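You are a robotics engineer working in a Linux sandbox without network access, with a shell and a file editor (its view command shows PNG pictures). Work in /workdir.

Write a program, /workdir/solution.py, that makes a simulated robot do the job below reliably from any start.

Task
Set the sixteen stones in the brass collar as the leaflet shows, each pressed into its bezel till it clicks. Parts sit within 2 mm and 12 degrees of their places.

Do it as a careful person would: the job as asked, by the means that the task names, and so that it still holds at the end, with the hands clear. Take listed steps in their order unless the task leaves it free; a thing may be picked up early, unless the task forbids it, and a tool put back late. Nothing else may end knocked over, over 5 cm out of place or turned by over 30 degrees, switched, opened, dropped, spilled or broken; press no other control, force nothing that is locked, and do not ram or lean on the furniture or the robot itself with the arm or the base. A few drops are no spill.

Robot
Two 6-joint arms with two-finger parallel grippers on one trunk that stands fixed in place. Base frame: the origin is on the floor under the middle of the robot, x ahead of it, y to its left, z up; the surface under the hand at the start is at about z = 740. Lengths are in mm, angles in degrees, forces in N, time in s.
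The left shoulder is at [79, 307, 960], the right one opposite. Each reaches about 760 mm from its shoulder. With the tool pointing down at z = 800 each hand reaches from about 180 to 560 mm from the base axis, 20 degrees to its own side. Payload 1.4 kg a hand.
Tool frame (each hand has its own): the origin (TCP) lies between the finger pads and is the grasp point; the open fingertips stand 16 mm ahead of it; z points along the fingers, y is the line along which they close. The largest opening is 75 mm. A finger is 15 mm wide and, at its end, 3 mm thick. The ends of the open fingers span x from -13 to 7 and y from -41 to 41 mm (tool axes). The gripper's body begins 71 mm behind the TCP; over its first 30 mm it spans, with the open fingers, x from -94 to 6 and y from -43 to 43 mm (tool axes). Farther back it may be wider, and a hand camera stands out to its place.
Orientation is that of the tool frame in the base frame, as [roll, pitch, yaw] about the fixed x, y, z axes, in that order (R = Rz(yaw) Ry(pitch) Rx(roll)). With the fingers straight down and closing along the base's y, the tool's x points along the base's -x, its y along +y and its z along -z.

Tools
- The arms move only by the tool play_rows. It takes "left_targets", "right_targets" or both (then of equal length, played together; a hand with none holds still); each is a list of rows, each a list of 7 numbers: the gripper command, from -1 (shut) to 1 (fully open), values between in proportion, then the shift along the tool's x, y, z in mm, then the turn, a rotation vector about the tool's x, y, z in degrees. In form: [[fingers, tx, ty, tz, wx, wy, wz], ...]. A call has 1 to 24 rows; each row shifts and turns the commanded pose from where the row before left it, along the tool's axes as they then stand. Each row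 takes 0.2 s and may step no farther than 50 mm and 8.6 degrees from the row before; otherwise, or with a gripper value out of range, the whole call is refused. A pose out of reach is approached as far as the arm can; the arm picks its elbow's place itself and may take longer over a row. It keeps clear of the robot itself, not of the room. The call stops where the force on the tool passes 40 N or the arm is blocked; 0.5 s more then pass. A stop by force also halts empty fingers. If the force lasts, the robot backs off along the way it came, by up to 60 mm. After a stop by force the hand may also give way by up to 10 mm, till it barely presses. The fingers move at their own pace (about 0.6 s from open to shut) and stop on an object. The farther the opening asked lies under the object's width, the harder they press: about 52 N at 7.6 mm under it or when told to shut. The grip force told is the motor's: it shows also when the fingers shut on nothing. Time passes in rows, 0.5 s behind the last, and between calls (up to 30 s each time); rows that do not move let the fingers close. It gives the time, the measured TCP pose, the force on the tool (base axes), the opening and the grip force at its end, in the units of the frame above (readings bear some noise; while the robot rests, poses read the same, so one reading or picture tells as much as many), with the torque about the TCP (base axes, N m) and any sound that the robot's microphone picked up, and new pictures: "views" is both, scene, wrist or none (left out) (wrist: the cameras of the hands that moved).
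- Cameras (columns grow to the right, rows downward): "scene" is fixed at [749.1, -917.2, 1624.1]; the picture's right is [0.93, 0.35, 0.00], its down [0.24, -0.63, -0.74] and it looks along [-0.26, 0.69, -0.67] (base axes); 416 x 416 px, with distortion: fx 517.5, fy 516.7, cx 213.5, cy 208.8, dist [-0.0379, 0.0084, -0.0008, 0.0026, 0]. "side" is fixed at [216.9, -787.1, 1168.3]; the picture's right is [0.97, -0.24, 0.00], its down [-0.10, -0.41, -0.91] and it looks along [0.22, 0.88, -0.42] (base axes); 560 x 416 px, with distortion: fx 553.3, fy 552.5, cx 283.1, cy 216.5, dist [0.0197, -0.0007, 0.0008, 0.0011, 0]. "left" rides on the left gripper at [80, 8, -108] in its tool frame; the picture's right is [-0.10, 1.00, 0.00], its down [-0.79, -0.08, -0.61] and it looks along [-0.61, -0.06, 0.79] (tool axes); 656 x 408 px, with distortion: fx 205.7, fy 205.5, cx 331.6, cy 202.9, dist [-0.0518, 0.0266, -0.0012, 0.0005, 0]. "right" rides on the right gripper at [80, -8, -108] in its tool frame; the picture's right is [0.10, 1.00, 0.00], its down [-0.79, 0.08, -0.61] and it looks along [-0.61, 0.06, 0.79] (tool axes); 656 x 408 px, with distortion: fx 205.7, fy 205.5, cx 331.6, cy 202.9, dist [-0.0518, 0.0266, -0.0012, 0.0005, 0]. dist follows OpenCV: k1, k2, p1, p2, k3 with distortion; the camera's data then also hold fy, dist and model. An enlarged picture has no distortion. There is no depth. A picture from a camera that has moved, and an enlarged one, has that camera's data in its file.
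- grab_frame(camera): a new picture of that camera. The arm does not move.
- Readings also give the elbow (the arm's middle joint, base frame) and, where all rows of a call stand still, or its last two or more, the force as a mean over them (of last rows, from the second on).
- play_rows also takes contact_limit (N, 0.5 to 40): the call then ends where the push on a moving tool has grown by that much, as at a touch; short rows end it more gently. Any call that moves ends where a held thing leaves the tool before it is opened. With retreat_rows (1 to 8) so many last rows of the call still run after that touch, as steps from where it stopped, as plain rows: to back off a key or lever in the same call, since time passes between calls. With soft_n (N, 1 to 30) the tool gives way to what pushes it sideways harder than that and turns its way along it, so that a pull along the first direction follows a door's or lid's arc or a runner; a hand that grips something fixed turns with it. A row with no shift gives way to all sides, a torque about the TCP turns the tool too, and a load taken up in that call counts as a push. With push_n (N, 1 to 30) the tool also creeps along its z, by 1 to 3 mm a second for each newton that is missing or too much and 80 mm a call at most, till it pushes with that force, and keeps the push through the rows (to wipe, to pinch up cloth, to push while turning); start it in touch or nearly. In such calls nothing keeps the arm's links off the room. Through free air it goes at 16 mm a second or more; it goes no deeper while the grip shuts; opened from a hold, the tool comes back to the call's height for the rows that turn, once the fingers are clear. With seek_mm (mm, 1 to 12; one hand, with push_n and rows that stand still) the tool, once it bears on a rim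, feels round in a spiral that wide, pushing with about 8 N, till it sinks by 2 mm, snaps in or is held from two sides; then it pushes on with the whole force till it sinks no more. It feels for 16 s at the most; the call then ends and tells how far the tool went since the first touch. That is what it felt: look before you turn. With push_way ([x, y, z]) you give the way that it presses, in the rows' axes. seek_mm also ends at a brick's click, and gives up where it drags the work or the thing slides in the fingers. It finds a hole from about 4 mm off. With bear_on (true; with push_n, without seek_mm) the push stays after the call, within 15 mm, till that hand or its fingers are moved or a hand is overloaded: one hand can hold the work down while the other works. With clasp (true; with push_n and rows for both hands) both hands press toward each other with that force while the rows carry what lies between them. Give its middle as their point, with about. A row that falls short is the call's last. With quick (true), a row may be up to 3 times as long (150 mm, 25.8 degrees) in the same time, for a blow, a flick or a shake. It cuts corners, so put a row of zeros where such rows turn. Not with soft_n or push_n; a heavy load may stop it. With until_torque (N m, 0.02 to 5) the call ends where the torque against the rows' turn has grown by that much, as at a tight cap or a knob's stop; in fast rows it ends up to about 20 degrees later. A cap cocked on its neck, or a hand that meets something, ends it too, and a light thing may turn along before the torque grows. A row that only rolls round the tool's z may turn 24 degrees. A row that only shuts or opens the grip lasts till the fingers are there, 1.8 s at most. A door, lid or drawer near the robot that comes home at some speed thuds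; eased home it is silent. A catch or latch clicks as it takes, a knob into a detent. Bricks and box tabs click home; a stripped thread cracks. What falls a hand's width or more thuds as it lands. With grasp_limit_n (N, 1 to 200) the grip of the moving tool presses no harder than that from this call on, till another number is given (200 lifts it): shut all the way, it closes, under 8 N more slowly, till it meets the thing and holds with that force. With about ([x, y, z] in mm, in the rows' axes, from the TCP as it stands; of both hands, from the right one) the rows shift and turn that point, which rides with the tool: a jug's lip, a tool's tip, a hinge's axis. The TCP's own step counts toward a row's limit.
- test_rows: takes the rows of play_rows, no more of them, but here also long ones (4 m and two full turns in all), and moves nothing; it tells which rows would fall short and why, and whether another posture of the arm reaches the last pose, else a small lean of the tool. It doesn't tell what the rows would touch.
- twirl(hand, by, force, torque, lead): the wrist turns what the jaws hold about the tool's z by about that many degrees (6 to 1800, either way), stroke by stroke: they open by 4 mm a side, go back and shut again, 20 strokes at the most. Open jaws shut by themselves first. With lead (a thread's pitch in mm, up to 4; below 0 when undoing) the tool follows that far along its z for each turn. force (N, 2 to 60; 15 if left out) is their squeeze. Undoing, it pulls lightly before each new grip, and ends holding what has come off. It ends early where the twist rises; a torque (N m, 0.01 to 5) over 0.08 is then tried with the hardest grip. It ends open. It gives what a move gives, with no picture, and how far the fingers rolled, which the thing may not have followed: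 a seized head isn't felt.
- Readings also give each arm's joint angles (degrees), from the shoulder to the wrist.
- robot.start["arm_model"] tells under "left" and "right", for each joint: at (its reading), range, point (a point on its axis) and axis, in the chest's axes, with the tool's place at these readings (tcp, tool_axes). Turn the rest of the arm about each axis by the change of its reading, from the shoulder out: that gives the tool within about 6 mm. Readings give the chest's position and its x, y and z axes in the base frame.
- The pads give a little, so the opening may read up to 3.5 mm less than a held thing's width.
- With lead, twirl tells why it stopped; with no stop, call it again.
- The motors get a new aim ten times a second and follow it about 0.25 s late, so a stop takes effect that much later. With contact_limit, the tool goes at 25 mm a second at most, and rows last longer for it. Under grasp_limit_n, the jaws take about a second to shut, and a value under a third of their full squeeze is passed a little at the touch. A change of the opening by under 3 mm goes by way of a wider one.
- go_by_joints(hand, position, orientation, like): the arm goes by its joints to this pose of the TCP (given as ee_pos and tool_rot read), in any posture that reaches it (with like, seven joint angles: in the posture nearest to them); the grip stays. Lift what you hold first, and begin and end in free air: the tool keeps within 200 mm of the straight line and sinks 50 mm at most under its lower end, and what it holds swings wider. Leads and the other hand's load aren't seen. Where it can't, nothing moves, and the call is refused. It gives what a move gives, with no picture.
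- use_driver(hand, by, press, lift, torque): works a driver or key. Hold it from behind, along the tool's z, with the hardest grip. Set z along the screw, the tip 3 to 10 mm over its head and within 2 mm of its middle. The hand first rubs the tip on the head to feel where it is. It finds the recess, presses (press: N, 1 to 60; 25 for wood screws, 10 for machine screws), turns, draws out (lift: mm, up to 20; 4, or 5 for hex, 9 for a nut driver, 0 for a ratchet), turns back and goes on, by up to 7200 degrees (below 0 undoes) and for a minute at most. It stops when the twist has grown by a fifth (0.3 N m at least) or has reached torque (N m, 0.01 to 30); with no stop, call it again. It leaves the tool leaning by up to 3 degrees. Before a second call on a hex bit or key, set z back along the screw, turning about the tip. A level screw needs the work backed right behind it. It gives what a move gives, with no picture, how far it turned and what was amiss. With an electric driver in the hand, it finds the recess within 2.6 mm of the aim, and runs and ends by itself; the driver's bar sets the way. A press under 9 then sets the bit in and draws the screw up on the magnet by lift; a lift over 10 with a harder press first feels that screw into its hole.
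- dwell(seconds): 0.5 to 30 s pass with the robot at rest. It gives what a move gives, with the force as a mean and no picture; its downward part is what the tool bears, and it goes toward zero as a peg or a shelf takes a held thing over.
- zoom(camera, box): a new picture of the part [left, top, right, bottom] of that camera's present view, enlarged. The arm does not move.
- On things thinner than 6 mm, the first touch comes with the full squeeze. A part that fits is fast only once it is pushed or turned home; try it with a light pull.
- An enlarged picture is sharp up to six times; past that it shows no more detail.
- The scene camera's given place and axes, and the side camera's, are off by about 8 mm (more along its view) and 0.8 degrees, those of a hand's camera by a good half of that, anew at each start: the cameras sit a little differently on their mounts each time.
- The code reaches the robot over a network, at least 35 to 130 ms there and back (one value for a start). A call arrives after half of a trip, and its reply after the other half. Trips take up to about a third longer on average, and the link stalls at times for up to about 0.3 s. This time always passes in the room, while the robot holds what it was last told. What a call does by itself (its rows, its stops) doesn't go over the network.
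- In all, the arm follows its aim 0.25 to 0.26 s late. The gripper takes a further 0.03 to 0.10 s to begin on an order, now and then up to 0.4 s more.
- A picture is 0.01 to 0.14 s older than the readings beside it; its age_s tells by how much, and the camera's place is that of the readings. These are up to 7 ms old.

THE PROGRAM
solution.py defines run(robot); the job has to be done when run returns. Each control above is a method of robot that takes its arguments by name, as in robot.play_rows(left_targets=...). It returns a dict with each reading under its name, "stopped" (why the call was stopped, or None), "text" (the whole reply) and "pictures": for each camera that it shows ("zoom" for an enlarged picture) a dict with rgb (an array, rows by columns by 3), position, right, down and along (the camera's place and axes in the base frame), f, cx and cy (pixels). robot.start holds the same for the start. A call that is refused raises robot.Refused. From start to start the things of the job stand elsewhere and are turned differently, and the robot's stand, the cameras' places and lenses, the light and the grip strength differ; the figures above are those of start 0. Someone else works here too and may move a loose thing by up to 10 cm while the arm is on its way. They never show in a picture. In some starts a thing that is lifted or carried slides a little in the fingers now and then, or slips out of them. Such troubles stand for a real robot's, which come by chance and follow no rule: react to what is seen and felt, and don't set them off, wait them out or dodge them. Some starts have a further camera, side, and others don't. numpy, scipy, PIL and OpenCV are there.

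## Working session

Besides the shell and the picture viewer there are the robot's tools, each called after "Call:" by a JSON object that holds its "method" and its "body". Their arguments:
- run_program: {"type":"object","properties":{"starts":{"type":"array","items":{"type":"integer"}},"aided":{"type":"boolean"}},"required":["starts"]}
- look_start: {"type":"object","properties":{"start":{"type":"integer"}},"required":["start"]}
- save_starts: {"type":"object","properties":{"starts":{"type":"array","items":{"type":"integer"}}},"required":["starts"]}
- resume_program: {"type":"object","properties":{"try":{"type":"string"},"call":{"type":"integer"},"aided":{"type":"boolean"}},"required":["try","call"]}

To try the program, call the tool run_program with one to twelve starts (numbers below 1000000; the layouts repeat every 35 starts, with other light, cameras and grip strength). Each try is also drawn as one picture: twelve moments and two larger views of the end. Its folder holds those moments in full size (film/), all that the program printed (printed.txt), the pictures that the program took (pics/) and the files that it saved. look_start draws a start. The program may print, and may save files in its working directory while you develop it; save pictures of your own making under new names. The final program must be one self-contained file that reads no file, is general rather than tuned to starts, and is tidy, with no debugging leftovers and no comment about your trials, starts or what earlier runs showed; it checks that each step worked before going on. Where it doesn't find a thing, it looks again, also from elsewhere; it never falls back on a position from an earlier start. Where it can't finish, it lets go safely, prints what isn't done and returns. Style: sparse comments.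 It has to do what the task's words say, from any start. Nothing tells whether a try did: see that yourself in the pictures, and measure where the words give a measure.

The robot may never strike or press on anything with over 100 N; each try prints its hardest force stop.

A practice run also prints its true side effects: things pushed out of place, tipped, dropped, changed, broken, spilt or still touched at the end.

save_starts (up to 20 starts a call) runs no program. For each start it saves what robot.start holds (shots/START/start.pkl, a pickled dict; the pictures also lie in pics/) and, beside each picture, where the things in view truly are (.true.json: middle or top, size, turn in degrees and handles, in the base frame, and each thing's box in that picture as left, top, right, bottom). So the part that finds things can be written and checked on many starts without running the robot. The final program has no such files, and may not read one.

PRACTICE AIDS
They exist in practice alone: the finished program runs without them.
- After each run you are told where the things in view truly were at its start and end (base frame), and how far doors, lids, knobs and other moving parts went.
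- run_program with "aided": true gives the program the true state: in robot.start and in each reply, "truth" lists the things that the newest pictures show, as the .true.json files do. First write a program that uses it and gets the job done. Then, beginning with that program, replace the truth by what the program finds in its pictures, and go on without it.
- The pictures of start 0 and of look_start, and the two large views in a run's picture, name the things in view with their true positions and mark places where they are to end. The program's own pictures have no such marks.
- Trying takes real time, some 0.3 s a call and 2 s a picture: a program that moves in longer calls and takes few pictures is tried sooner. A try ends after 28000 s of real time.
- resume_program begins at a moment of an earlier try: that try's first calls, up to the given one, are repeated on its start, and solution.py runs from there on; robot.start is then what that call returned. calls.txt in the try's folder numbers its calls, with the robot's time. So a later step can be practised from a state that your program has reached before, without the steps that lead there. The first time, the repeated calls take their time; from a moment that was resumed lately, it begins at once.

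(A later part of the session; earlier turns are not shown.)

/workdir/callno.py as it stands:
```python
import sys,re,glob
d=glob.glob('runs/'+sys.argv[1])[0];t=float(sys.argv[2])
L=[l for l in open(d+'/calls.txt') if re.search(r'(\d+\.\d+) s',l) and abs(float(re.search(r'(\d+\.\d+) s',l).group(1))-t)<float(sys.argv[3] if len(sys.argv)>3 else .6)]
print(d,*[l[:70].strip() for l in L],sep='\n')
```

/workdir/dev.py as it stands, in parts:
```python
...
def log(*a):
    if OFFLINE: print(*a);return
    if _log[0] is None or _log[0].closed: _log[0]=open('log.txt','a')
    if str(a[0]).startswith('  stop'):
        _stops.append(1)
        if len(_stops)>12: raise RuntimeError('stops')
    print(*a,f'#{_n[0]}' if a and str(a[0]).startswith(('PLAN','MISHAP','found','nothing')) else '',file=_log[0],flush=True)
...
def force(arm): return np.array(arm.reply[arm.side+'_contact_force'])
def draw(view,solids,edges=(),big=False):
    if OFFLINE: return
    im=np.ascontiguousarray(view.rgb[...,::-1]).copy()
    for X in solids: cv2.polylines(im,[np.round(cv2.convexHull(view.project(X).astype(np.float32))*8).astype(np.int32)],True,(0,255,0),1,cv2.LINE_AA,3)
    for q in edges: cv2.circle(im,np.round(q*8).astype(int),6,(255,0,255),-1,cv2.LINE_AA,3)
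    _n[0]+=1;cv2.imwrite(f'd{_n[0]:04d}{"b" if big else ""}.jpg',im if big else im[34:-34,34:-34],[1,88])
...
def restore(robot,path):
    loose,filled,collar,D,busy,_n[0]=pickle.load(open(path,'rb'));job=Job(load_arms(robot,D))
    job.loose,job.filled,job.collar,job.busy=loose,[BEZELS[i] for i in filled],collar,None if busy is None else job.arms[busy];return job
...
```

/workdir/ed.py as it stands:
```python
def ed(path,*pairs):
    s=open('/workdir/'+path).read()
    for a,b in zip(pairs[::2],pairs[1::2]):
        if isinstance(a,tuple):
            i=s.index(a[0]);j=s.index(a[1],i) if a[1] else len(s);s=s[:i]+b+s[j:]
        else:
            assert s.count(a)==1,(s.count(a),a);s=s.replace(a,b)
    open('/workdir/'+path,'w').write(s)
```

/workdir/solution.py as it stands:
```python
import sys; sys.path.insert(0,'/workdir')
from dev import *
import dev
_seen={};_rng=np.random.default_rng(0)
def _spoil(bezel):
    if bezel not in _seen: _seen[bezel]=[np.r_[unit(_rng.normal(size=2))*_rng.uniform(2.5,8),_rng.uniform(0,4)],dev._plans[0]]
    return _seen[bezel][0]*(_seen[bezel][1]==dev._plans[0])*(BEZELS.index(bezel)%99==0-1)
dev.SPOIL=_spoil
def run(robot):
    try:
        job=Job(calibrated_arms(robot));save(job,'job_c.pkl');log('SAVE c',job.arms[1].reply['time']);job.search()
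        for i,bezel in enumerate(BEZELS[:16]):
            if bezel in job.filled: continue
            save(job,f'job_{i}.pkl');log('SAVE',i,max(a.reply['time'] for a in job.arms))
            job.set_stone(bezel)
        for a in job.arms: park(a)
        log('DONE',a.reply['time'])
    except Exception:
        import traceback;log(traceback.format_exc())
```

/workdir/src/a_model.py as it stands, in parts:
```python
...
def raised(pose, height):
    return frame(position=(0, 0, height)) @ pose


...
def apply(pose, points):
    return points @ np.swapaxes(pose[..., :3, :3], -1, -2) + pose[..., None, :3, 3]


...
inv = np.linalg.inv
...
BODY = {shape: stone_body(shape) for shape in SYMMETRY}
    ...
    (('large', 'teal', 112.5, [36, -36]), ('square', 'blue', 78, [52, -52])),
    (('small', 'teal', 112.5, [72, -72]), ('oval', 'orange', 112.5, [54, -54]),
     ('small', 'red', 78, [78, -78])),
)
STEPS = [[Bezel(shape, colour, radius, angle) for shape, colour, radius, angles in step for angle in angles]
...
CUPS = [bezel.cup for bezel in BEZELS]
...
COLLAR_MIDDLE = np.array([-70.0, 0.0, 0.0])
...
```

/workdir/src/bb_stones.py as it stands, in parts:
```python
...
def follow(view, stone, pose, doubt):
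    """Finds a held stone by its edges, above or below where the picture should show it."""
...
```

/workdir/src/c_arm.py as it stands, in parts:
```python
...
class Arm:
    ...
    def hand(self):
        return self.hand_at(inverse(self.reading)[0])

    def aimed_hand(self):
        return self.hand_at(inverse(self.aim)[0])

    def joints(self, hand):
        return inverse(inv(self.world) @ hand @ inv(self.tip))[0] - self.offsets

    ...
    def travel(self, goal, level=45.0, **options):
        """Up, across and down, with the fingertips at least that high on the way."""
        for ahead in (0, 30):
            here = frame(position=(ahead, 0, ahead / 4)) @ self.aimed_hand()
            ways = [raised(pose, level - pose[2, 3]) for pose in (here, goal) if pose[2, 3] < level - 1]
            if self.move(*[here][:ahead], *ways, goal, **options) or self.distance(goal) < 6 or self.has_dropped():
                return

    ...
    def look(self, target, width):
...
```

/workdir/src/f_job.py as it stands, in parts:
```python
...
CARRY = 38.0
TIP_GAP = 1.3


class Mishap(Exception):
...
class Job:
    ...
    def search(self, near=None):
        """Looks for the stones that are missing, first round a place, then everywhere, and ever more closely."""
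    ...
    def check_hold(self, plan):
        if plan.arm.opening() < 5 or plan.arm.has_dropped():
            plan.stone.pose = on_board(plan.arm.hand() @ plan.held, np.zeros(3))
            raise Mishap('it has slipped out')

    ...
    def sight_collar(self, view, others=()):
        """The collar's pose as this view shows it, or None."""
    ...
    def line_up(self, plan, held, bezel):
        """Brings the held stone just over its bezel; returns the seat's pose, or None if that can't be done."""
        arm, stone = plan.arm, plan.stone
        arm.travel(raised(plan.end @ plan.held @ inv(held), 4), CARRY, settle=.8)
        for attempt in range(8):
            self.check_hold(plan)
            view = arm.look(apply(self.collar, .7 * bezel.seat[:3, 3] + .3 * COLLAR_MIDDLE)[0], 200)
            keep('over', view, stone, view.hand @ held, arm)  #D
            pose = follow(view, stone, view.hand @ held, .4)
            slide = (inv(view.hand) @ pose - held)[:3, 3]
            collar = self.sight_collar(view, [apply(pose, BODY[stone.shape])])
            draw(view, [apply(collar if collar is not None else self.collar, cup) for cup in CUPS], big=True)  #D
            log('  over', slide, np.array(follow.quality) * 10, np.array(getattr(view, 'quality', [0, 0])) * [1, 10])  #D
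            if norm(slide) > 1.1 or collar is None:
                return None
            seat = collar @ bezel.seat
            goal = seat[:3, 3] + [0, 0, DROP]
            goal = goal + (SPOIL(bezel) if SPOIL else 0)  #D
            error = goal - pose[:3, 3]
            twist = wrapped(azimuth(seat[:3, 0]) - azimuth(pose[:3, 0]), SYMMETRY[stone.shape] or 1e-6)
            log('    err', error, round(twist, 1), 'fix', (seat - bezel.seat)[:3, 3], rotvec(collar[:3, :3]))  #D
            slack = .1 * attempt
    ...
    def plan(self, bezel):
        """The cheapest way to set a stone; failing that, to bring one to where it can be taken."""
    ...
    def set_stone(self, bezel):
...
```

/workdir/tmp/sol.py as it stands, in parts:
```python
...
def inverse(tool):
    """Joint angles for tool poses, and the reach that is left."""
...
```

```bash
cd /workdir && grep -A12 "PLAN small red stone at 78" runs/037_start44/log.txt | grep -E "PLAN|over|err|drop|lies|press" | cut -c1-150 | tail -12; grep -B1 -A14 "set.*->(.*, 4[39])" runs/037_start39/log.txt | grep -E "PLAN|over|err|drop|lies|press" | cut -c1-150; ls runs/037_start44/*b.jpg | tail -22 | tr '\n' ' '
```

```text
PLAN small red stone at 78 degrees left set [-344.   63.   -6.] (-55, 49)->(-45, 49) held [-4.5  0.  -3.9] gap 31 cost 3.9 tilt 0->0 t 2689.8 #304
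  hover [77.4 88.3  9.1] [ 1.3 -0.9  2. ] 2.0 
  over [0.3 0.2 0.2] [5.2 5.6] [0 0] 
PLAN small red stone at 78 degrees left set [-342.   59.   -6.] (-41, 49)->(-45, 49) held [-4.5  0.  -3.9] gap 31 cost 3.7 tilt 0->0 t 2745.3 #310
  hover [73.8 87.2  9.6] [ 1.9 -0.4  2. ] -5.5 
  over [0.3 0.2 0.2] [5.4 5.6] [53.  2.] 
    err [-2.3  2.2 -5.1] 0.0 fix [-0.1  1.   2.1] [-0.3 -0.2  0.3] 
  over [ 0.1 -0.2  0.1] [5.4 5.3] [46.   1.9] 
    err [-0.1 -0.2 -0.8] 0.0 fix [-0.2  0.8  2.1] [-0.3 -0.2  0.2] 
  drop small red [-16.  77.  17.] t0 | d [1.6 1.3 1.9] yaw -0.0  
  lies small red [-16.  77.  10.] t0 [0] | d [0.6 2.1 0.6] yaw 0.0  
  press [ 2.6 -2.3 -2.1] [ 3.  -1.1  5.2] 
PLAN square blue stone at -52 degrees right set [-337. -175.   -6.] (44, 49)->(45, 49) held [-4.5  0.  -3.9] gap 35 cost 5.0 tilt 0->0 t 1222.4 #146
  hover [84.8 56.7  4.4] [-0.3 -0.1  1.1] 0.8 
  over [0.1 0.2 0.1] [6.5 6.9] [154.    3.1] 
    err [-2.6  1.9 -4.2] 0.4 fix [-1.5  1.8  1.6] [ 0.1 -0.1  0.1] 
  over [ 0. -0. -0.] [5.7 5.7] [129.    3.1] 
    err [-0.5 -0.1 -0.5] -0.7 fix [-1.1  1.8  1.1] [0.2 0.  0.2] 
  drop square blue [-49. -60.  16.] t0 | d [-2.6  1.5  0.6] yaw 1.9  
  lies square blue [-49. -60.   9.] t0 [0] | d [-2.1  1.3 -0.4] yaw 0.2  
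  press [ 3.2  1.2 -1.3] [1.2 0.4 5.9] 
PLAN small teal stone at 72 degrees right relay [ -62. -372.   -6.] (3, 43)->(45, 43) held [-4.1  0.  -4.4] gap 31 cost 0.8 tilt 0->0 t 1267.1 #153
PLAN small teal stone at -72 degrees right set [-341.  -38.   -6.] (43, 43)->(30, 43) held [-4.1 -0.  -4.4] gap 31 cost 3.0 tilt 0->0 t 1405.8 #170
  hover [81.9 71.2  8.2] [ 0.3 -1.9  1.7] 2.7 
  over [-0.2 -0.2 -0.1] [3.9 6.3] [129.    2.8] 
    err [ 0.   2.4 -1.1] -0.0 fix [-1.1  1.9  1.4] [ 0.  -0.1 -0.1] 
  over [-0.1 -0.4 -0.1] [4.3 6. ] [119.   3.] 
    err [-0.   0.1  1.5] 0.0 fix [-1.5  1.3  1.4] [ 0.  -0.1 -0.2] 
  drop small teal [ -36. -106.   14.] t0 | d [-1.3  0.2  0.9] yaw -0.0  
  lies small teal [ -36. -106.    9.] t0 [0] | d [-1.3  0.3 -0.1] yaw -0.0  
  press [-1.5 -0.6  0.3] [-0.8 -0.7 11. ] 
PLAN oval orange stone at 54 degrees left set [-152.  145.    6.] (-86, 30)->(0, 30) held [-4.7  0.  -4.2] gap 30 cost 2.6 tilt 0->0 t 1465.0 #177
PLAN oval orange stone at -54 degrees right set [-341.  -46.   -6.] (0, 43)->(0, 43) held [-4.1  0.  -4.4] gap 30 cost 4.1 tilt 0->0 t 1564.8 #190
  hover [79.  69.5  8.1] [-2.7 -3.4  2.2] 1.0 
  over [0.1 0.4 0.1] [4.3 5.9] [93.   2.4] 
    err [ 0.3 -1.1 -2.6] -0.2 fix [-1.   0.6  1.5] [-0.   0.1 -0.1] 
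  over [0. 0. 0.] [4.7 6.4] [90.   2.3] 
    err [ 0.1  0.5 -1. ] 0.1 fix [-1.1  0.2  1.2] [-0.   0.1 -0.1] 
  drop oval orange [-67. -91.  16.] t0 | d [-2.3 -0.3  1.2] yaw 0.9  
  lies oval orange [-67. -91.   9.] t0 [0] | d [-1.2  0.2 -0.3] yaw 0.9  
  press [-1.7 -0.7  0.3] [-1.6 -1.   7.8] 
PLAN small red stone at 78 degrees left relay [-260.    0.   -6.] (14, 2)->(15, 2) held [-6.2 -0.  -5.8] gap 31 cost 0.6 tilt 0->0 t 1615.8 #197
  hover [82.9 90.1  6.3] [-0.  -0.5  2.3] 1.9 
PLAN small red stone at 78 degrees left set [-335.   23.   -6.] (-45, 43)->(-45, 43) held [-4.1  0.  -4.4] gap 31 cost 3.1 tilt 0->0 t 1664.9 #201
  hover [80.5 90.6  9.2] [-0.5  0.6  2.2] -3.0 
  over [ 0.2 -0.4  0.1] [5.  6.7] [114.   3.] 
    err [-1.2 -0.5 -6.1] -0.0 fix [-1.   0.1  0.9] [-0.  -0.1 -0.2] 
  over [0.3 0.  0.2] [4.9 5.1] [88.   2.7] 
    err [-0.2 -0.6 -0.5] -0.0 fix [-1.  -0.4  1.2] [-0.1 -0.2 -0.2] 
  over [0.3 0.  0.2] [4.8 5.3] [104.    2.7] 
    err [0.3 0.6 0. ] -0.0 fix [-0.9  0.3  1.1] [-0.1 -0.2 -0.2] 
  drop small red [-17.  76.  15.] t0 | d [-0.5  2.   0.1] yaw -0.0  
  lies small red [-17.  77.   9.] t0 [0] | d [-1.1  1.6 -0.4] yaw -0.0  
  press [-1.5  1.7 -1.4] [-7.5  1.8  7.8] 
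runs/037_start44/d0221b.jpg runs/037_start44/d0230b.jpg runs/037_start44/d0236b.jpg runs/037_start44/d0242b.jpg runs/037_start44/d0248b.jpg runs/037_start44/d0254b.jpg runs/037_start44/d0256b.jpg runs/037_start44/d0262b.jpg runs/037_start44/d0264b.jpg runs/037_start44/d0270b.jpg runs/037_start44/d0276b.jpg runs/037_start44/d0282b.jpg runs/037_start44/d0288b.jpg runs/037_start44/d0294b.jpg runs/037_start44/d0296b.jpg runs/037_start44/d0302b.jpg runs/037_start44/d0308b.jpg runs/037_start44/d0314b.jpg runs/037_start44/d0316b.jpg runs/037_start44/d0325b.jpg runs/037_start44/d0327b.jpg runs/037_start44/d0329b.jpg 
```

```bash
cd /workdir && ls runs/037_start39/*b.jpg | tr '\n' ' ' | sed 's#runs/037_start39/##g'; python - <<'E'
import cv2,numpy as np
F=['037_start44/d0308b.jpg','037_start44/d0316b.jpg','037_start39/d0216b.jpg','037_start39/d0218b.jpg']
import os
ims=[cv2.resize(cv2.imread('/workdir/runs/'+f),(656,412)) if os.path.exists('/workdir/runs/'+f) else np.zeros((412,656,3),np.uint8) for f in F]
cv2.imwrite('/workdir/tmp/a.png',np.vstack([np.hstack(ims[:2]),np.hstack(ims[2:])]))
E
```

```text
d0036b.jpg d0038b.jpg d0040b.jpg d0042b.jpg d0047b.jpg d0049b.jpg d0051b.jpg d0056b.jpg d0058b.jpg d0067b.jpg d0069b.jpg d0071b.jpg d0080b.jpg d0082b.jpg d0084b.jpg d0086b.jpg d0088b.jpg d0106b.jpg d0108b.jpg d0113b.jpg d0115b.jpg d0124b.jpg d0126b.jpg d0135b.jpg d0137b.jpg d0139b.jpg d0141b.jpg d0150b.jpg d0152b.jpg d0161b.jpg d0163b.jpg d0165b.jpg d0174b.jpg d0176b.jpg d0181b.jpg d0183b.jpg d0185b.jpg d0194b.jpg d0196b.jpg d0205b.jpg d0207b.jpg d0209b.jpg d0218b.jpg d0224b.jpg d0230b.jpg d0236b.jpg d0242b.jpg d0248b.jpg d0254b.jpg d0260b.jpg d0266b.jpg d0272b.jpg d0278b.jpg d0284b.jpg d0290b.jpg d0296b.jpg d0302b.jpg d0308b.jpg d0314b.jpg d0320b.jpg d0326b.jpg 
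```

View /workdir/tmp/a.png

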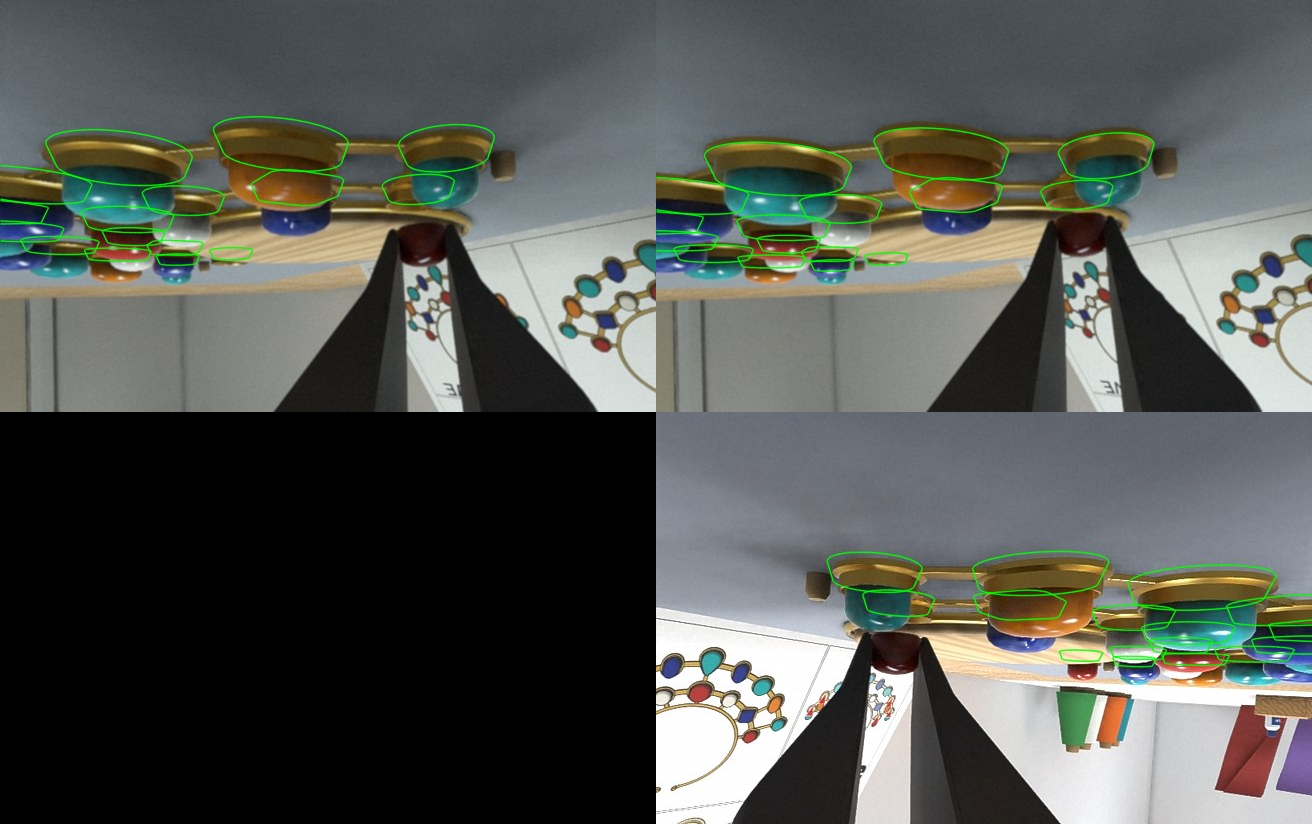

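```bash
cd /workdir/tmp && cat > t33.py <<'E'
import glob,re,numpy as np
np.set_printoptions(suppress=True,precision=2,linewidth=200)
R=[]
num=r'[-+]?\d+\.?\d*'
for f in sorted(glob.glob('/workdir/runs/03[1-7]*/log.txt')):
    sol=open(f[:-7]+'solution.py').read()
    for blk in open(f).read().split('PLAN ')[1:]:
        h=blk.split('\n')[0]
        if ' set [' not in h: continue
        head,tilt=map(int,re.search(r'->\((-?\d+), (-?\d+)\)',h).groups())
        d=re.search(r'  drop .*\| d \[(.*?)\]',blk);l=re.search(r'  lies .*t0 \[(.*?)\] \| d \[(.*?)\]',blk)
        if not(d and l): continue
        e=np.array(d.group(1).split(),float)-np.array(l.group(2).split(),float)
        err=np.array(re.findall(r'err \[(.*?)\]',blk)[-1].split(),float)
        c,s=np.cos(np.radians(head)),np.sin(np.radians(head))
        lt=float(l.group(1).split(',')[0] or 0)
        tot=-e-err
        R.append((tilt,e[0]*c+e[1]*s,-e[0]*s+e[1]*c,np.hypot(*tot[:2]),lt,'not clicked' in blk,blk.count('  press')))
        if lt>3 or 'not clicked' in blk: print(f[14:-8],h[:50],tilt,e,lt,blk.count('  press'),'not clicked' in blk)
R=np.array(R)
for t in np.unique(R[:,0]):
    r=R[(R[:,0]==t)&(R[:,4]<3)];print(t,len(r),r[:,1:3].mean(0),r[:,1:3].std(0),r[:,3].max(),(R[R[:,0]==t,4]>3).sum())
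print(np.sort(R[R[:,4]<3,3])[-20:])
E
python t33.py
```

```text
-36.0 1 [0.19 0.46] [0. 0.] 1.6653345369377348e-16 0
-18.0 1 [-0.   0.3] [0. 0.] 0.14142135623730953 0
-8.0 2 [0.05 0.1 ] [0.05 0.4 ] 1.0 0
2.0 45 [-0.34  0.02] [0.49 0.39] 2.0 0
12.0 58 [-0.3   0.05] [0.63 0.41] 2.0000000000000004 0
22.0 97 [-0.16 -0.01] [0.74 0.45] 2.9 0
30.0 92 [-0.12 -0.04] [0.82 0.48] 2.3259406699226015 0
37.0 14 [-0.06 -0.02] [0.65 0.42] 1.414213562373095 0
43.0 8 [-0.36 -0.01] [0.62 0.4 ] 2.23606797749979 0
49.0 3 [0.57 0.09] [0.61 0.35] 1.3453624047073711 0
[1.49 1.49 1.49 1.49 1.49 1.9  2.   2.   2.   2.   2.   2.   2.1  2.1  2.24 2.24 2.28 2.28 2.33 2.9 ]
```

```bash
cd /workdir && cat > tmp/e2.py <<'E'
import sys; sys.path.insert(0,'/workdir')
from ed import ed
ed('src/a_model.py',
'''    (('small', 'teal', 112.5, [72, -72]), ('oval', 'orange', 112.5, [54, -54]),
     ('small', 'red', 78, [78, -78])),
''','''    (('small', 'red', 78, [78, -78]), ('small', 'teal', 112.5, [72, -72]), ('oval', 'orange', 112.5, [54, -54])),
''')
ed('src/f_job.py',
'''        arm.travel(raised(plan.end @ plan.held @ inv(held), 4), CARRY, settle=.8)
        for attempt in range(8):
            self.check_hold(plan)
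            view = arm.look(apply(self.collar, .7 * bezel.seat[:3, 3] + .3 * COLLAR_MIDDLE)[0], 200)
''','''        over, collar = plan.end @ plan.held @ inv(held), None
        target = apply(self.collar, .7 * bezel.seat[:3, 3] + .3 * COLLAR_MIDDLE)[0]
        if (over @ arm.eye)[2, 3] < LOW_EYE:
            arm.travel(raised(over, 30), CARRY, settle=.8)
            collar = self.sight_collar(arm.look(target, 200), [apply(arm.hand() @ held, BODY[stone.shape])])
            log('  high', (over @ arm.eye)[2, 3].round(), None if collar is None else (collar @ bezel.seat - bezel.seat)[:3, 3])  #D
        arm.travel(raised(over, 4), CARRY * (collar is None), settle=.8)
        for attempt in range(8):
            self.check_hold(plan)
            view = arm.look(target, 200)
''',
'''            collar = self.sight_collar(view, [apply(pose, BODY[stone.shape])])
            draw(view, [apply(collar if collar is not None else self.collar, cup) for cup in CUPS], big=True)  #D
            log('  over', slide, np.array(follow.quality) * 10, np.array(getattr(view, 'quality', [0, 0])) * [1, 10])  #D
''','''            seen = self.sight_collar(view, [apply(pose, BODY[stone.shape])])
            collar = collar if seen is None else seen
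            draw(view, [apply(collar if collar is not None else self.collar, cup) for cup in CUPS], big=True)  #D
            log('  over', slide, np.array(follow.quality) * 10, np.array(getattr(view, 'quality', [0, 0])) * [1, 10], 'BLIND' * (seen is None))  #D
''',
'''TIP_GAP = 1.3
''','''TIP_GAP = 1.3
LOW_EYE = 90.0
''')
E
python tmp/e2.py; grep -n "def rake" -A14 src/f_job.py >/dev/null; grep -n -B3 -A25 "rake \[" runs/037_start44/log.txt | cut -c1-170 | head -120
```

```text
24-found teardrop teal [ 12. 304.  -2.] t35 5 0.0 | d [-1.6  5.9  0.8] yaw -174.8  #33
25-found small red [-144.  301.   -3.] t94 2 0.46 | d [-3.3  5.   1.7] yaw 0.0  #35
26-SAVE 0 318.9 
27:PLAN teardrop teal stone at 0 degrees left rake [ 12. 304.  -3.] (-6, 45)->(-6, 45) held [ 14.6   2.6 -27.1] gap 0 cost -3.7 tilt 35->35 t 318.9 #35
28-  hover [80.1 82.6 11.6] [-0.6 -1.5  1.8] -0.4 
29-  touch [-0.8  0.3 -1. ] [-9.8  1.3  3. ] 
30:  rake [ 5.6 -1.6  0.3] [ 9.5 -0.4  0.4] 
31:  rake [4.3 0.2 2.5] [10.1 -0.3 -0.2] 
32:  rake [ 3.5 -0.8  3.4] [ 5.1 -0.7  1.5] 
33:  rake [ 2.2 -0.8  4.4] [ 5.4 -0.3  1.9] 
34:  rake [ 3.9 -0.   5.5] [ 5.5 -0.5  2.2] 
35:  rake [ 2.6 -0.6  5.6] [ 0.  -0.5  1.6] 
36:  rake [ 3.  -1.3  6.1] [ 5.1 -0.9  1.4] 
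37-found teardrop teal [-21. 303.  -6.] t0 2 0.44 | d [-1.3  6.4  0.2] yaw -179.5  #38
38:PLAN teardrop teal stone at 0 degrees left rake [-21. 303.  -6.] (-14, 38)->(-14, 38) held [ 13.8  -0.  -18.4] gap 0 cost -3.6 tilt 0->0 t 349.7 #38
39-  hover [75.3 90.3 10.2] [-0.4 -0.9  1.6] -0.5 
40-  touch [-1.6  0.5 -0.6] [-10.5   0.8   3.6] 
41:  rake [ 5.2 -2.8  0.2] [10.8 -0.2  0.8] 
42:  rake [ 6.6 -2.2  0.4] [11.4 -0.7  0.3] 
43:  rake [ 0.1 -0.1 -0.3] [ 5.9 -1.   1.3] 
44:  rake [ 0.7 -0.9 -0.2] [ 7.7 -0.8  0.9] 
45:  rake [-0.7  0.1 -0.3] [ 4.7 -1.1  1.6] 
46:  rake [ 0.6 -0.4 -0.5] [ 4.1 -1.5  0.6] 
47:  rake [ 0.8 -1.  -0.6] [ 3.7 -1.4  1.4] 
48-found teardrop teal [-69. 312.  -6.] t0 3 0.71 | d [-1.5  4.7  0.1] yaw -179.6  #42
49-PLAN teardrop teal stone at 0 degrees left relay [-69. 312.  -6.] (27, 22)->(-150, 22) held [-0.5  1.  -6.3] gap 27 cost 3.5 tilt 0->0 t 389.0 #42
50-  hover [78.9 78.8 12.5] [-1.1 -1.1  1.8] -1.0 
51-  touch [-0.   0.4 -0. ] [-3.   0.7  2.8] 
52-  shut 17.5 19.1 moved [-0.6 -0.1 -0.8] 0.0 under 0.1 ray -0.58 [5.4 6.7] 
53-found teardrop teal [-337.   63.   -4.] t0 2 0.48 | d [-2.3  2.2  2. ] yaw 179.7  #46
54-PLAN teardrop teal stone at 0 degrees right set [-337.   63.   -6.] (31, 22)->(15, 22) held [-7.7 -1.  -3.4] gap 35 cost 1.3 tilt 0->0 t 441.1 #46
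55-  hover [73.9 94.9  9.3] [-1.7 -0.7  4.8] 0.5 
56-  touch [-0.1  0.9  0.2] [ 0.  -0.4  4.3] 
57-  shut 17.5 19.1 moved [-0.4 -0.5 -0.9] 1.8 under 0.2 ray -0.57 [5.5 7. ] 
58-  over [-0.3  0.4 -0.2] [4.7 5.9] [335.    2.7] 
59-    err [-2.2 -0.8 -5.3] -0.7 fix [-1.   0.3  0.9] [0.2 0.  0. ] 
60-  over [-0.3  0.  -0.2] [4.7 6.1] [308.    2.7] 
61-    err [-0.6  0.4 -0.5] 0.5 fix [-1.   0.6  1.2] [0.2 0.1 0.1] 
62-   steer left [-0.7  1.2 -0.8] 
63-  over [-0.4  0.  -0.3] [4.6 6.3] [314.    2.7] 
64-    err [ 0.2 -0.4 -1.4] -0.2 fix [-0.9  0.6  1.2] [0.2 0.  0.1] 
65-  drop teardrop teal [-118.    1.   17.] t0 | d [-1.6  1.   1.6] yaw -177.7  
66-  lies teardrop teal [-117.    1.    9.] t0 [0] | d [-1.4  1.6 -0.3] yaw 176.1  
67-    heard: snap 
68-  press [ 1.1  0.2 -0.1] [0.5 0.9 7.7] 
69-SAVE 1 504.9 
70-PLAN large red stone at 0 degrees right set [-179. -328.   -6.] (-16, 30)->(15, 30) held [-4.7  0.  -4.2] gap 36 cost 1.9 tilt 0->0 t 504.9 #55
71-  hover [76.5 91.6  9.4] [-0.3 -0.8 -0.4] -1.5 
72-  touch [ 0.3 -1.2  1. ] [-6.2  1.5  4.7] 
--
103-  touch [ 1.1  1.4 -0.3] [-9.1 -3.4  4.5] 
104-  shut 18.0 19.1 moved [-0.2  0.1 -1.2] 3.6 under -0.3 ray -0.15 [5.3 6.8] 
105-found square blue [-338.   31.   -2.] t0 2 0.66 | d [-3.4  3.4  4. ] yaw 0.4  #75
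106:PLAN oval blue stone at -18 degrees right rake [  63. -151.    6.] (27, 44)->(27, 44) held [  9.3  -5.2 -15.6] gap 0 cost -3.5 tilt 0->0 t 677.2 #75
107-  hover [71.9 85.8 10. ] [ 6.6  1.1 -0.1] -6.3 
108-  stop right stopped in row 1 (right hand): the force on the tool passed its limit at 40 N (the readings are from after the stop); the commanded pose is now the measu
109-   steer left [ -2.8  -0.4 -17.4] 
110-   steer left [ 0.6 -0.6 -1.9] 
111-  touch [ 3.3 -1.  -0.4] [5.8 1.2 0.3] 
112-  stop right stopped in row 15 (right hand): the force on the tool passed its limit at 40 N (the readings are from after the stop); the commanded pose is now the meas
113-   steer left [ -2.6  -1.5 -19.6] 
114-   steer left [-1.6 -1.4  0. ] 
115-   steer left [-1.6 -0.9  0. ] 
116-  stop right stopped in row 4 (right hand): the force on the tool passed its limit at 40 N (the readings are from after the stop); the commanded pose is now the measu
117-  touch [ 2.1  0.4 -4.5] [ 8.1  1.6 -2.9] 
118-  stop right stopped in row 7 (right hand): the force on the tool passed its limit at 40 N (the readings are from after the stop); the commanded pose is now the measu
119-   steer left [  2.8  -2.2 -12.6] 
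120-   steer left [ -4.8   0.1 -10.8] 
121-   steer left [-3.6  0.1  0. ] 
122-  touch [ 0.1  0.4 -0.8] [ 6.2  1.5 -0.8] 
123:  rake [ -8.   -0.5 -17.2] [10.3  2.3 -1.5] 
124:  rake [11.7  1.9  5.2] [-8.1 -1.5  3.5] 
125:  rake [ -6.4  -2.  -20.8] [ 9.1  2.2 -1.1] 
126:  rake [ 9.1  4.5 -0.7] [-7.1 -1.4  3.3] 
127:  rake [4.2 2.9 0.4] [9.7 2.5 0. ] 
128:  rake [ 1.5 -1.  -0.2] [1.1 1.  2.2] 
129:  rake [ 0.6 -0.8 -0.4] [4.2 1.9 1.8] 
130-found oval blue [  40. -186.    7.] t0 2 0.79 | d [-1.3 -3.3  0.6] yaw 0.5  #78
131-PLAN oval blue stone at -18 degrees right relay [  40. -186.    6.] (-15, 49)->(15, 49) held [-4.5  0.  -3.9] gap 31 cost 3.5 tilt 0->0 t 731.9 #78
132-  hover [68.9 88.7  9.4] [-0.5  3.   0.1] 1.5 
133-  touch [0.6 1.3 0.3] [6.3 1.6 0.2] 
134-  shut 13.2 14.6 moved [-0.2  0.3 -1.7] 1.8 under -0.4 ray -0.16 [5.  6.9] 
135-found oval blue [-266.  -48.   -4.] t0 2 0.87 | d [-1.8  1.4  1.8] yaw 0.6  #82
136-PLAN oval blue stone at -18 degrees right set [-266.  -48.   -6.] (3, 22)->(0, 22) held [-4.1  0.  -4.8] gap 30 cost 1.3 tilt 0->0 t 774.6 #82
137-  hover [76.9 83.9  9.3] [-0.3 -0.3  1.7] 0.1 
138-  touch [-0.1  0.   1.1] [1.6 1.4 3.4] 
139-  shut 12.5 14.0 moved [-0.3 -0.  -0.5] 1.8 under 0.8 ray -0.58 [5.2 6.6] 
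140-  over [ 0.1 -0.2  0.1] [4.8 5.6] [366.    2.6] 
141-    err [2.2 0.5 0.6] -0.8 fix [-0.6  0.4  1.3] [ 0.1 -0.  -0. ] 
142-   steer left [ 1.4 -0.3  0.3] 
143-  over [-0.4  0.4 -0.3] [4.1 5.3] [392.    2.7] 
144-    err [-2.3 -1.3 -0.6] -0.2 fix [-0.8  0.5  0.9] [ 0. -0. -0.] 
145-  over [-0.4  0.4 -0.3] [4.  6.5] [391.    2.8] 
146-    err [-0.2 -0.3 -1.8] -0.2 fix [-0.9  0.7  0.8] [ 0.1 -0.   0. ] 
147-  drop oval blue [-108.  -34.   17.] t0 | d [-1.7  1.2  0.6] yaw 2.2  
148-  lies oval blue [-108.  -34.    8.] t0 [0] | d [-1.9  0.9 -0.7] yaw 2.0  
149-    heard: snap 
150-  press [ 0.8 -0.6  0.5] [4.1 2.1 7.5] 
151-SAVE 4 828.9 
152-PLAN small white stone at 26 degrees right relay [-267.   12.   -6.] (-21, 2)->(-30, 2) held [-6.2 -0.  -5.8] gap 31 cost 0.6 tilt 0->0 t 828.9 #91
153-  hover [70.3 81.7  3.6] [-0.5  0.8  4.5] -0.2 
154-  touch [ 0.2  0.4 -1.1] [-2.3 -0.9  1.4] 
--
213-    heard: snap 
214-  press [-0.7 -1.1  0.1] [-4.9  1.1  7.1] 
215-SAVE 7 1150.6 
216:PLAN large teal stone at -36 degrees left rake [ 74. 153.   6.] (-55, 26)->(-55, 26) held [ 12.6   5.3 -11.1] gap 0 cost 1.0 tilt 0->0 t 1150.6 #130
217-  hover [74.1 93.7  8.3] [0.9 0.9 3.6] -1.1 
218-  touch [-0.  -0.3 -2.6] [ 4.6 -1.4  2.1] 
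219:  rake [ 0.1 -2.6 -1.5] [ 4.6 -2.7 -0.8] 
220:  rake [-0.8 -6.8 -1.7] [ 4.4 -2.9  0.5] 
221:  rake [-0.6 -7.4 -1.8] [ 4.1 -3.8 -1. ] 
222:  rake [ 0.6 -0.1 -1.8] [ 5.4 -2.5  0.7] 
223:  rake [ 0.5 -0.9 -1.6] [ 6.5 -3.6 -0.5] 
224:  rake [ 0.1  0.9 -2.4] [ 1.7 -1.9  0.9] 
225:  rake [-0.2 -0.  -1.4] [ 6.3 -3.7  0. ] 
226-found large teal [ 73. 194.   9.] t0 2 0.62 | d [-2.1  3.1  2.7] yaw 0.0  #133
227:PLAN large teal stone at -36 degrees left rake [ 73. 194.   6.] (25, 33)->(25, 33) held [ 12.2  -6.2 -12.7] gap 0 cost 0.1 tilt 0->0 t 1186.1 #133
228-  hover [70.8 91.1  9.5] [ 1.8 -1.1  1.2] -1.7 
229-  touch [-0.1 -2.4 -1. ] [-10.1   1.7   4.2] 
```

```bash
cd /workdir && grep -E "SAVE|PLAN" runs/037_start44/log.txt | sed -n 1,16p | cut -c1-140; awk '$2>677 && $2<690' runs/037_start44/calls.txt; ls runs/037_start44/pics | grep 000_
```

```text
SAVE c 125.8 
SAVE 0 318.9 
PLAN teardrop teal stone at 0 degrees left rake [ 12. 304.  -3.] (-6, 45)->(-6, 45) held [ 14.6   2.6 -27.1] gap 0 cost -3.7 tilt 35->35 t 3
PLAN teardrop teal stone at 0 degrees left rake [-21. 303.  -6.] (-14, 38)->(-14, 38) held [ 13.8  -0.  -18.4] gap 0 cost -3.6 tilt 0->0 t 3
PLAN teardrop teal stone at 0 degrees left relay [-69. 312.  -6.] (27, 22)->(-150, 22) held [-0.5  1.  -6.3] gap 27 cost 3.5 tilt 0->0 t 389
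PLAN teardrop teal stone at 0 degrees right set [-337.   63.   -6.] (31, 22)->(15, 22) held [-7.7 -1.  -3.4] gap 35 cost 1.3 tilt 0->0 t 441
SAVE 1 504.9 
PLAN large red stone at 0 degrees right set [-179. -328.   -6.] (-16, 30)->(15, 30) held [-4.7  0.  -4.2] gap 36 cost 1.9 tilt 0->0 t 504.9 
SAVE 2 558.6 
PLAN oval blue stone at 18 degrees right set [ -60. -213.    6.] (-52, 30)->(0, 30) held [-4.7 -0.  -4.2] gap 30 cost 2.2 tilt 0->0 t 558.6 
SAVE 3 617.8 
PLAN oval blue stone at -18 degrees right relay [  26. -185.    6.] (-29, 49)->(45, 49) held [-4.5  0.  -3.9] gap 35 cost 2.0 tilt 0->0 t 61
PLAN oval blue stone at -18 degrees right rake [  63. -151.    6.] (27, 44)->(27, 44) held [  9.3  -5.2 -15.6] gap 0 cost -3.5 tilt 0->0 t 6
PLAN oval blue stone at -18 degrees right relay [  40. -186.    6.] (-15, 49)->(15, 49) held [-4.5  0.  -3.9] gap 31 cost 3.5 tilt 0->0 t 73
PLAN oval blue stone at -18 degrees right set [-266.  -48.   -6.] (3, 22)->(0, 22) held [-4.1  0.  -4.8] gap 30 cost 1.3 tilt 0->0 t 774.6 #
SAVE 4 828.9 
420 677.2 s play_rows
421 677.3 s zoom
422 684.8 s play_rows
423 687.0 s play_rows
424 687.0 s zoom
000_left.json
000_left.png
000_right.json
000_right.png
000_scene.json
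000_scene.png
000_side.json
000_side.png
```

```bash
cd /workdir && awk '$2>686 && $2<700' runs/037_start44/calls.txt | head -20; cat > solution.py <<'E'
def run(robot):
    print(robot.start['text'][:1500])
    for cam in ('side','scene'):
        r=robot.grab_frame(camera=cam)
    robot.zoom(camera='side',box=[300,150,500,300])
    robot.zoom(camera='scene',box=[200,130,360,290])
    robot.grab_frame(camera='right')
E
```

```text
423 687.0 s play_rows
424 687.0 s zoom
425 690.7 s play_rows
426 691.8 s play_rows
427 692.6 s play_rows
428 693.6 s play_rows
429 694.4 s play_rows
430 695.3 s play_rows
431 696.7 s play_rows
```

Call:
{"method": "resume_program", "body": {"try": "037_start44", "call": 423, "aided": true}}

```text
start 44: the program ran to its end; ended at 687 s after 5 calls; force stops 0; side effects: none; picture: runs/038_start44/film.png
truly, at the start (base frame, mm): small round red stone middle [455.0, -12.0, 746.0], turned 83.0 degrees; square blue stone middle [573.0, -209.0, 758.0], turned -117.0 degrees; small round white stone middle [589.0, 138.0, 758.0], turned -113.0 degrees; large round red stone middle [510.0, -371.0, 746.0], turned 123.0 degrees; small round white stone middle [423.0, -34.0, 746.0], turned -103.0 degrees; square blue stone middle [714.0, -229.0, 758.0], turned 107.0 degrees; small round red stone middle [545.0, 252.0, 747.0], turned -180.0 degrees; small round teal stone middle [462.0, -139.0, 746.0], turned 6.0 degrees; oval orange stone middle [512.0, -156.0, 747.0], turned 101.0 degrees; large round teal stone middle [432.0, -206.0, 746.0], turned -51.0 degrees; oval blue stone middle [629.0, -255.0, 758.0], turned 39.0 degrees; teardrop teal stone middle [700.0, 254.0, 749.0], turned 105.0 degrees; oval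 blue stone middle [755.0, -192.0, 758.0], turned -129.0 degrees; large round teal stone middle [761.0, 105.0, 758.0], turned -62.0 degrees; oval orange stone middle [558.0, -395.0, 746.0], turned 125.0 degrees; small round teal stone middle [563.0, -333.0, 758.0], turned 180.0 degrees
truly, at the end (base frame, mm): small round red stone middle [455.0, -12.0, 746.0], turned 83.0 degrees; square blue stone middle [573.0, -209.0, 758.0], turned -117.0 degrees; small round white stone middle [589.0, 138.0, 758.0], turned -113.0 degrees; large round red stone middle [608.0, -45.0, 760.0], turned 155.0 degrees; small round white stone middle [423.0, -34.0, 746.0], turned -103.0 degrees; square blue stone middle [351.0, -16.0, 746.0], turned 179.0 degrees; small round red stone middle [545.0, 252.0, 747.0], turned -180.0 degrees; small round teal stone middle [462.0, -139.0, 746.0], turned 6.0 degrees; oval orange stone middle [512.0, -156.0, 747.0], turned 101.0 degrees; large round teal stone middle [432.0, -206.0, 746.0], turned -51.0 degrees; oval blue stone middle [580.0, -11.0, 760.0], turned 90.0 degrees; teardrop teal stone middle [570.0, -45.0, 760.0], turned -86.0 degrees; oval blue stone middle [755.0, -192.0, 758.0], turned -129.0 degrees; large round teal stone middle [761.0, 105.0, 758.0], turned -62.0 degrees; oval orange stone middle [558.0, -395.0, 746.0], turned 125.0 degrees; small round teal stone middle [563.0, -333.0, 758.0], turned 180.0 degrees
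time: 687.0
left_ee_pos: [263.5, 475.2, 884.0]
left_tool_rot: [-178.8, 1.5, -139.0]
left_contact_force: [0.3, -0.2, 0.4]
left_moment: [0.0, -0.01, -0.02]
left_finger_gap: 0.0
left_gripper_force: 39.2
left_joint angles: [-41.4, 11.3, 0.0, 114.2, 53.0, 88.8, -0.5]
left_elbow: [113.7, 348.2, 1218.9]
right_ee_pos: [754.3, -177.5, 801.1]
right_tool_rot: [-146.1, 49.5, -128.2]
right_contact_force: [-3.4, 0.0, -0.9]
right_moment: [-0.01, -0.04, -0.02]
right_finger_gap: 0.0
right_gripper_force: 44.4
right_joint angles: [11.8, 77.5, 0.0, 38.3, 6.7, 91.2, -24.7]
right_elbow: [332.0, -243.1, 1017.0]
right joints allow a turn about the tool's z of: [140.0, -90.0]
chest position: [0.1, 0.2, 959.8]
chest axes: [[1.0, 0.0, 0.0], [0.0, 1.0, 0.0], [0.0, 0.0, 1.0]]
```

```bash
cd /workdir; ls runs/038_start44/pics; python - <<'E'
import cv2,glob,numpy as np
F=sorted(glob.glob('/workdir/runs/038_start44/pics/*.png'))[-5:]
print(F)
ims=[cv2.imread(f) for f in F]
ims=[cv2.resize(i,(int(i.shape[1]*420/i.shape[0]),420)) for i in ims]
rows=[np.hstack(ims[:3]),np.hstack(ims[3:])]
W=max(r.shape[1] for r in rows)
cv2.imwrite('/workdir/tmp/a.png',np.vstack([np.pad(r,((0,0),(0,W-r.shape[1]),(0,0))) for r in rows]))
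E
```

```text
472_side.json
472_side.png
473_scene.json
473_scene.png
474_zoom.json
474_zoom.png
475_zoom.json
475_zoom.png
476_right.json
476_right.png
['/workdir/runs/038_start44/pics/472_side.png', '/workdir/runs/038_start44/pics/473_scene.png', '/workdir/runs/038_start44/pics/474_zoom.png', '/workdir/runs/038_start44/pics/475_zoom.png', '/workdir/runs/038_start44/pics/476_right.png']
```

View /workdir/tmp/a.png

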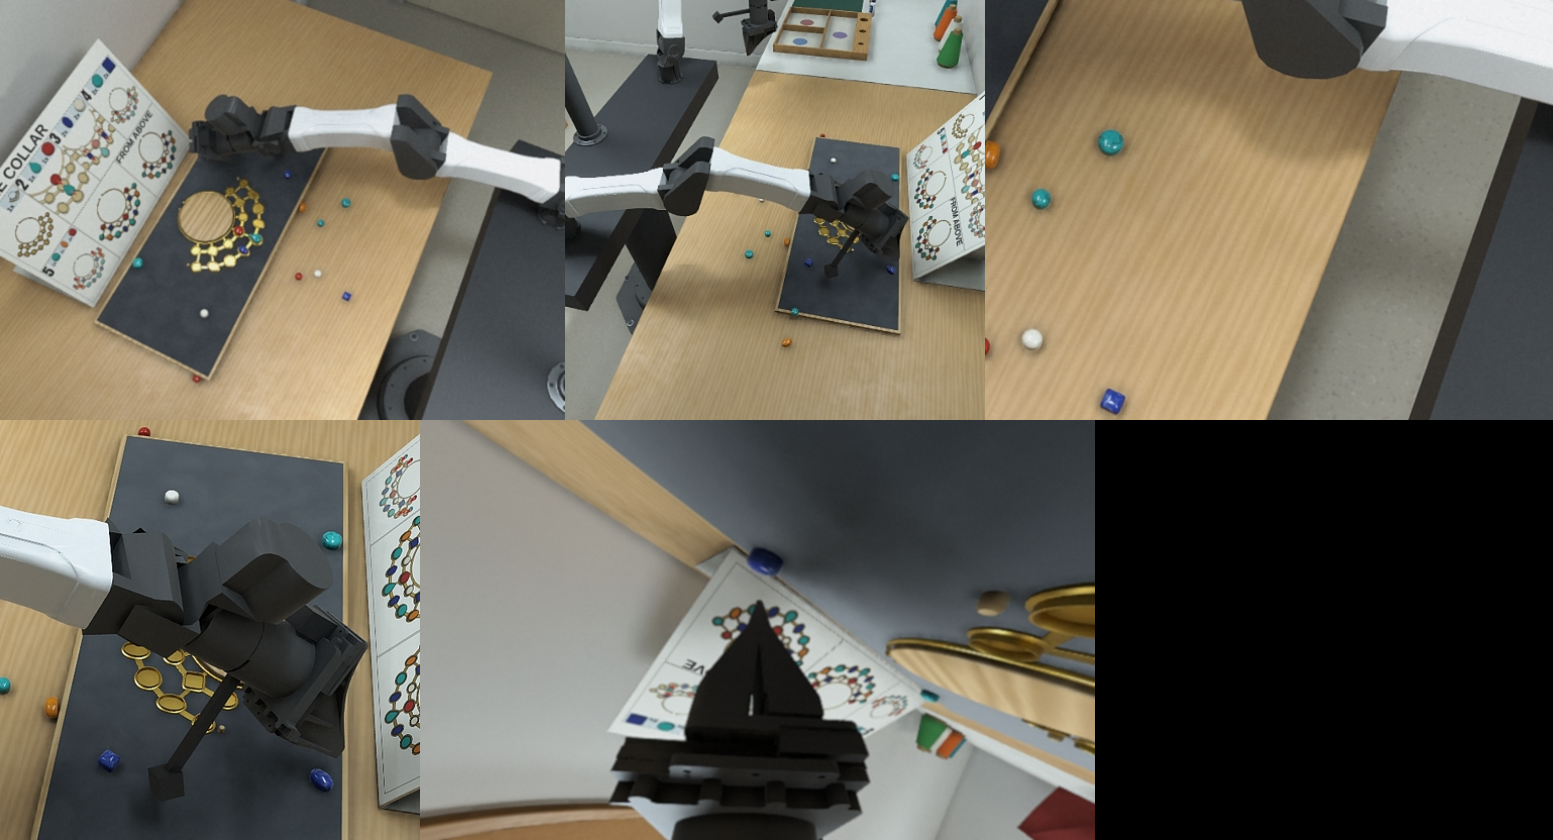

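```bash
cd /workdir && python callno.py 037_start44 617.8; cat > solution.py <<'E'
import sys; sys.path.insert(0,'/workdir')
from dev import *
import dev
def run(robot):
    job=restore(robot,'/workdir/runs/037_start44/job_3.pkl')
    old=Arm.take_reading;on=[0]
    def tr(self,r):
        old(self,r)
        if on[0]: log('     ',round(r['time'],1),np.array(r[self.side+'_joint angles']),inverse(self.aim)[0],'hand',self.hand()[:3,3],'aim',self.aimed_hand()[:3,3],force(self),(r['stopped'] or '')[:20],[l for l in r['text'].split('\n') if 'reach' in l or 'short' in l])
    Arm.take_reading=tr
    rk=Job.rake
    def rake(self,plan):
        on[0]=1;log('RAKE',plan.arm.joints(plan.stone.pose@inv(plan.held)),plan.arm.offsets);rk(self,plan);raise SystemError
    Job.rake=rake;Job.find_again0=Job.find_again
    Job.find_again=lambda s,a,b: None if on[0] else s.find_again0(a,b)
    try: job.set_stone(BEZELS[3])
    except SystemError: pass
E
```

```text
runs/037_start44
378 617.8 s play_rows
```

Call:
{"method": "resume_program", "body": {"try": "037_start44", "call": 378, "aided": true}}

```text
start 44: the program ran to its end; ended at 695 s after 51 calls; force stops 1, the hardest at 40 N; side effects: none; picture: runs/039_start44/film.png
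truly, at the start (base frame, mm): small round red stone middle [455.0, -12.0, 746.0], turned 83.0 degrees; square blue stone middle [573.0, -209.0, 758.0], turned -117.0 degrees; small round white stone middle [589.0, 138.0, 758.0], turned -113.0 degrees; large round red stone middle [510.0, -371.0, 746.0], turned 123.0 degrees; small round white stone middle [423.0, -34.0, 746.0], turned -103.0 degrees; square blue stone middle [714.0, -229.0, 758.0], turned 107.0 degrees; small round red stone middle [545.0, 252.0, 747.0], turned -180.0 degrees; small round teal stone middle [462.0, -139.0, 746.0], turned 6.0 degrees; oval orange stone middle [512.0, -156.0, 747.0], turned 101.0 degrees; large round teal stone middle [432.0, -206.0, 746.0], turned -51.0 degrees; oval blue stone middle [629.0, -255.0, 758.0], turned 39.0 degrees; teardrop teal stone middle [700.0, 254.0, 749.0], turned 105.0 degrees; oval blue stone middle [755.0, -192.0, 758.0], turned -129.0 degrees; large round teal stone middle [761.0, 105.0, 758.0], turned -62.0 degrees; oval orange stone middle [558.0, -395.0, 746.0], turned 125.0 degrees; small round teal stone middle [563.0, -333.0, 758.0], turned 180.0 degrees
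truly, at the end (base frame, mm): small round red stone middle [455.0, -12.0, 746.0], turned 83.0 degrees; square blue stone middle [573.0, -209.0, 758.0], turned -117.0 degrees; small round white stone middle [589.0, 138.0, 758.0], turned -113.0 degrees; large round red stone middle [608.0, -45.0, 760.0], turned 155.0 degrees; small round white stone middle [423.0, -34.0, 746.0], turned -103.0 degrees; square blue stone middle [349.0, -17.0, 746.0], turned 180.0 degrees; small round red stone middle [545.0, 252.0, 747.0], turned -180.0 degrees; small round teal stone middle [462.0, -139.0, 746.0], turned 6.0 degrees; oval orange stone middle [512.0, -156.0, 747.0], turned 101.0 degrees; large round teal stone middle [432.0, -206.0, 746.0], turned -51.0 degrees; oval blue stone middle [579.0, -11.0, 760.0], turned 90.0 degrees; teardrop teal stone middle [570.0, -45.0, 760.0], turned -86.0 degrees; oval blue stone middle [729.0, -227.0, 758.0], turned -127.0 degrees; large round teal stone middle [761.0, 105.0, 758.0], turned -62.0 degrees; oval orange stone middle [558.0, -395.0, 746.0], turned 125.0 degrees; small round teal stone middle [563.0, -333.0, 758.0], turned 180.0 degrees
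```

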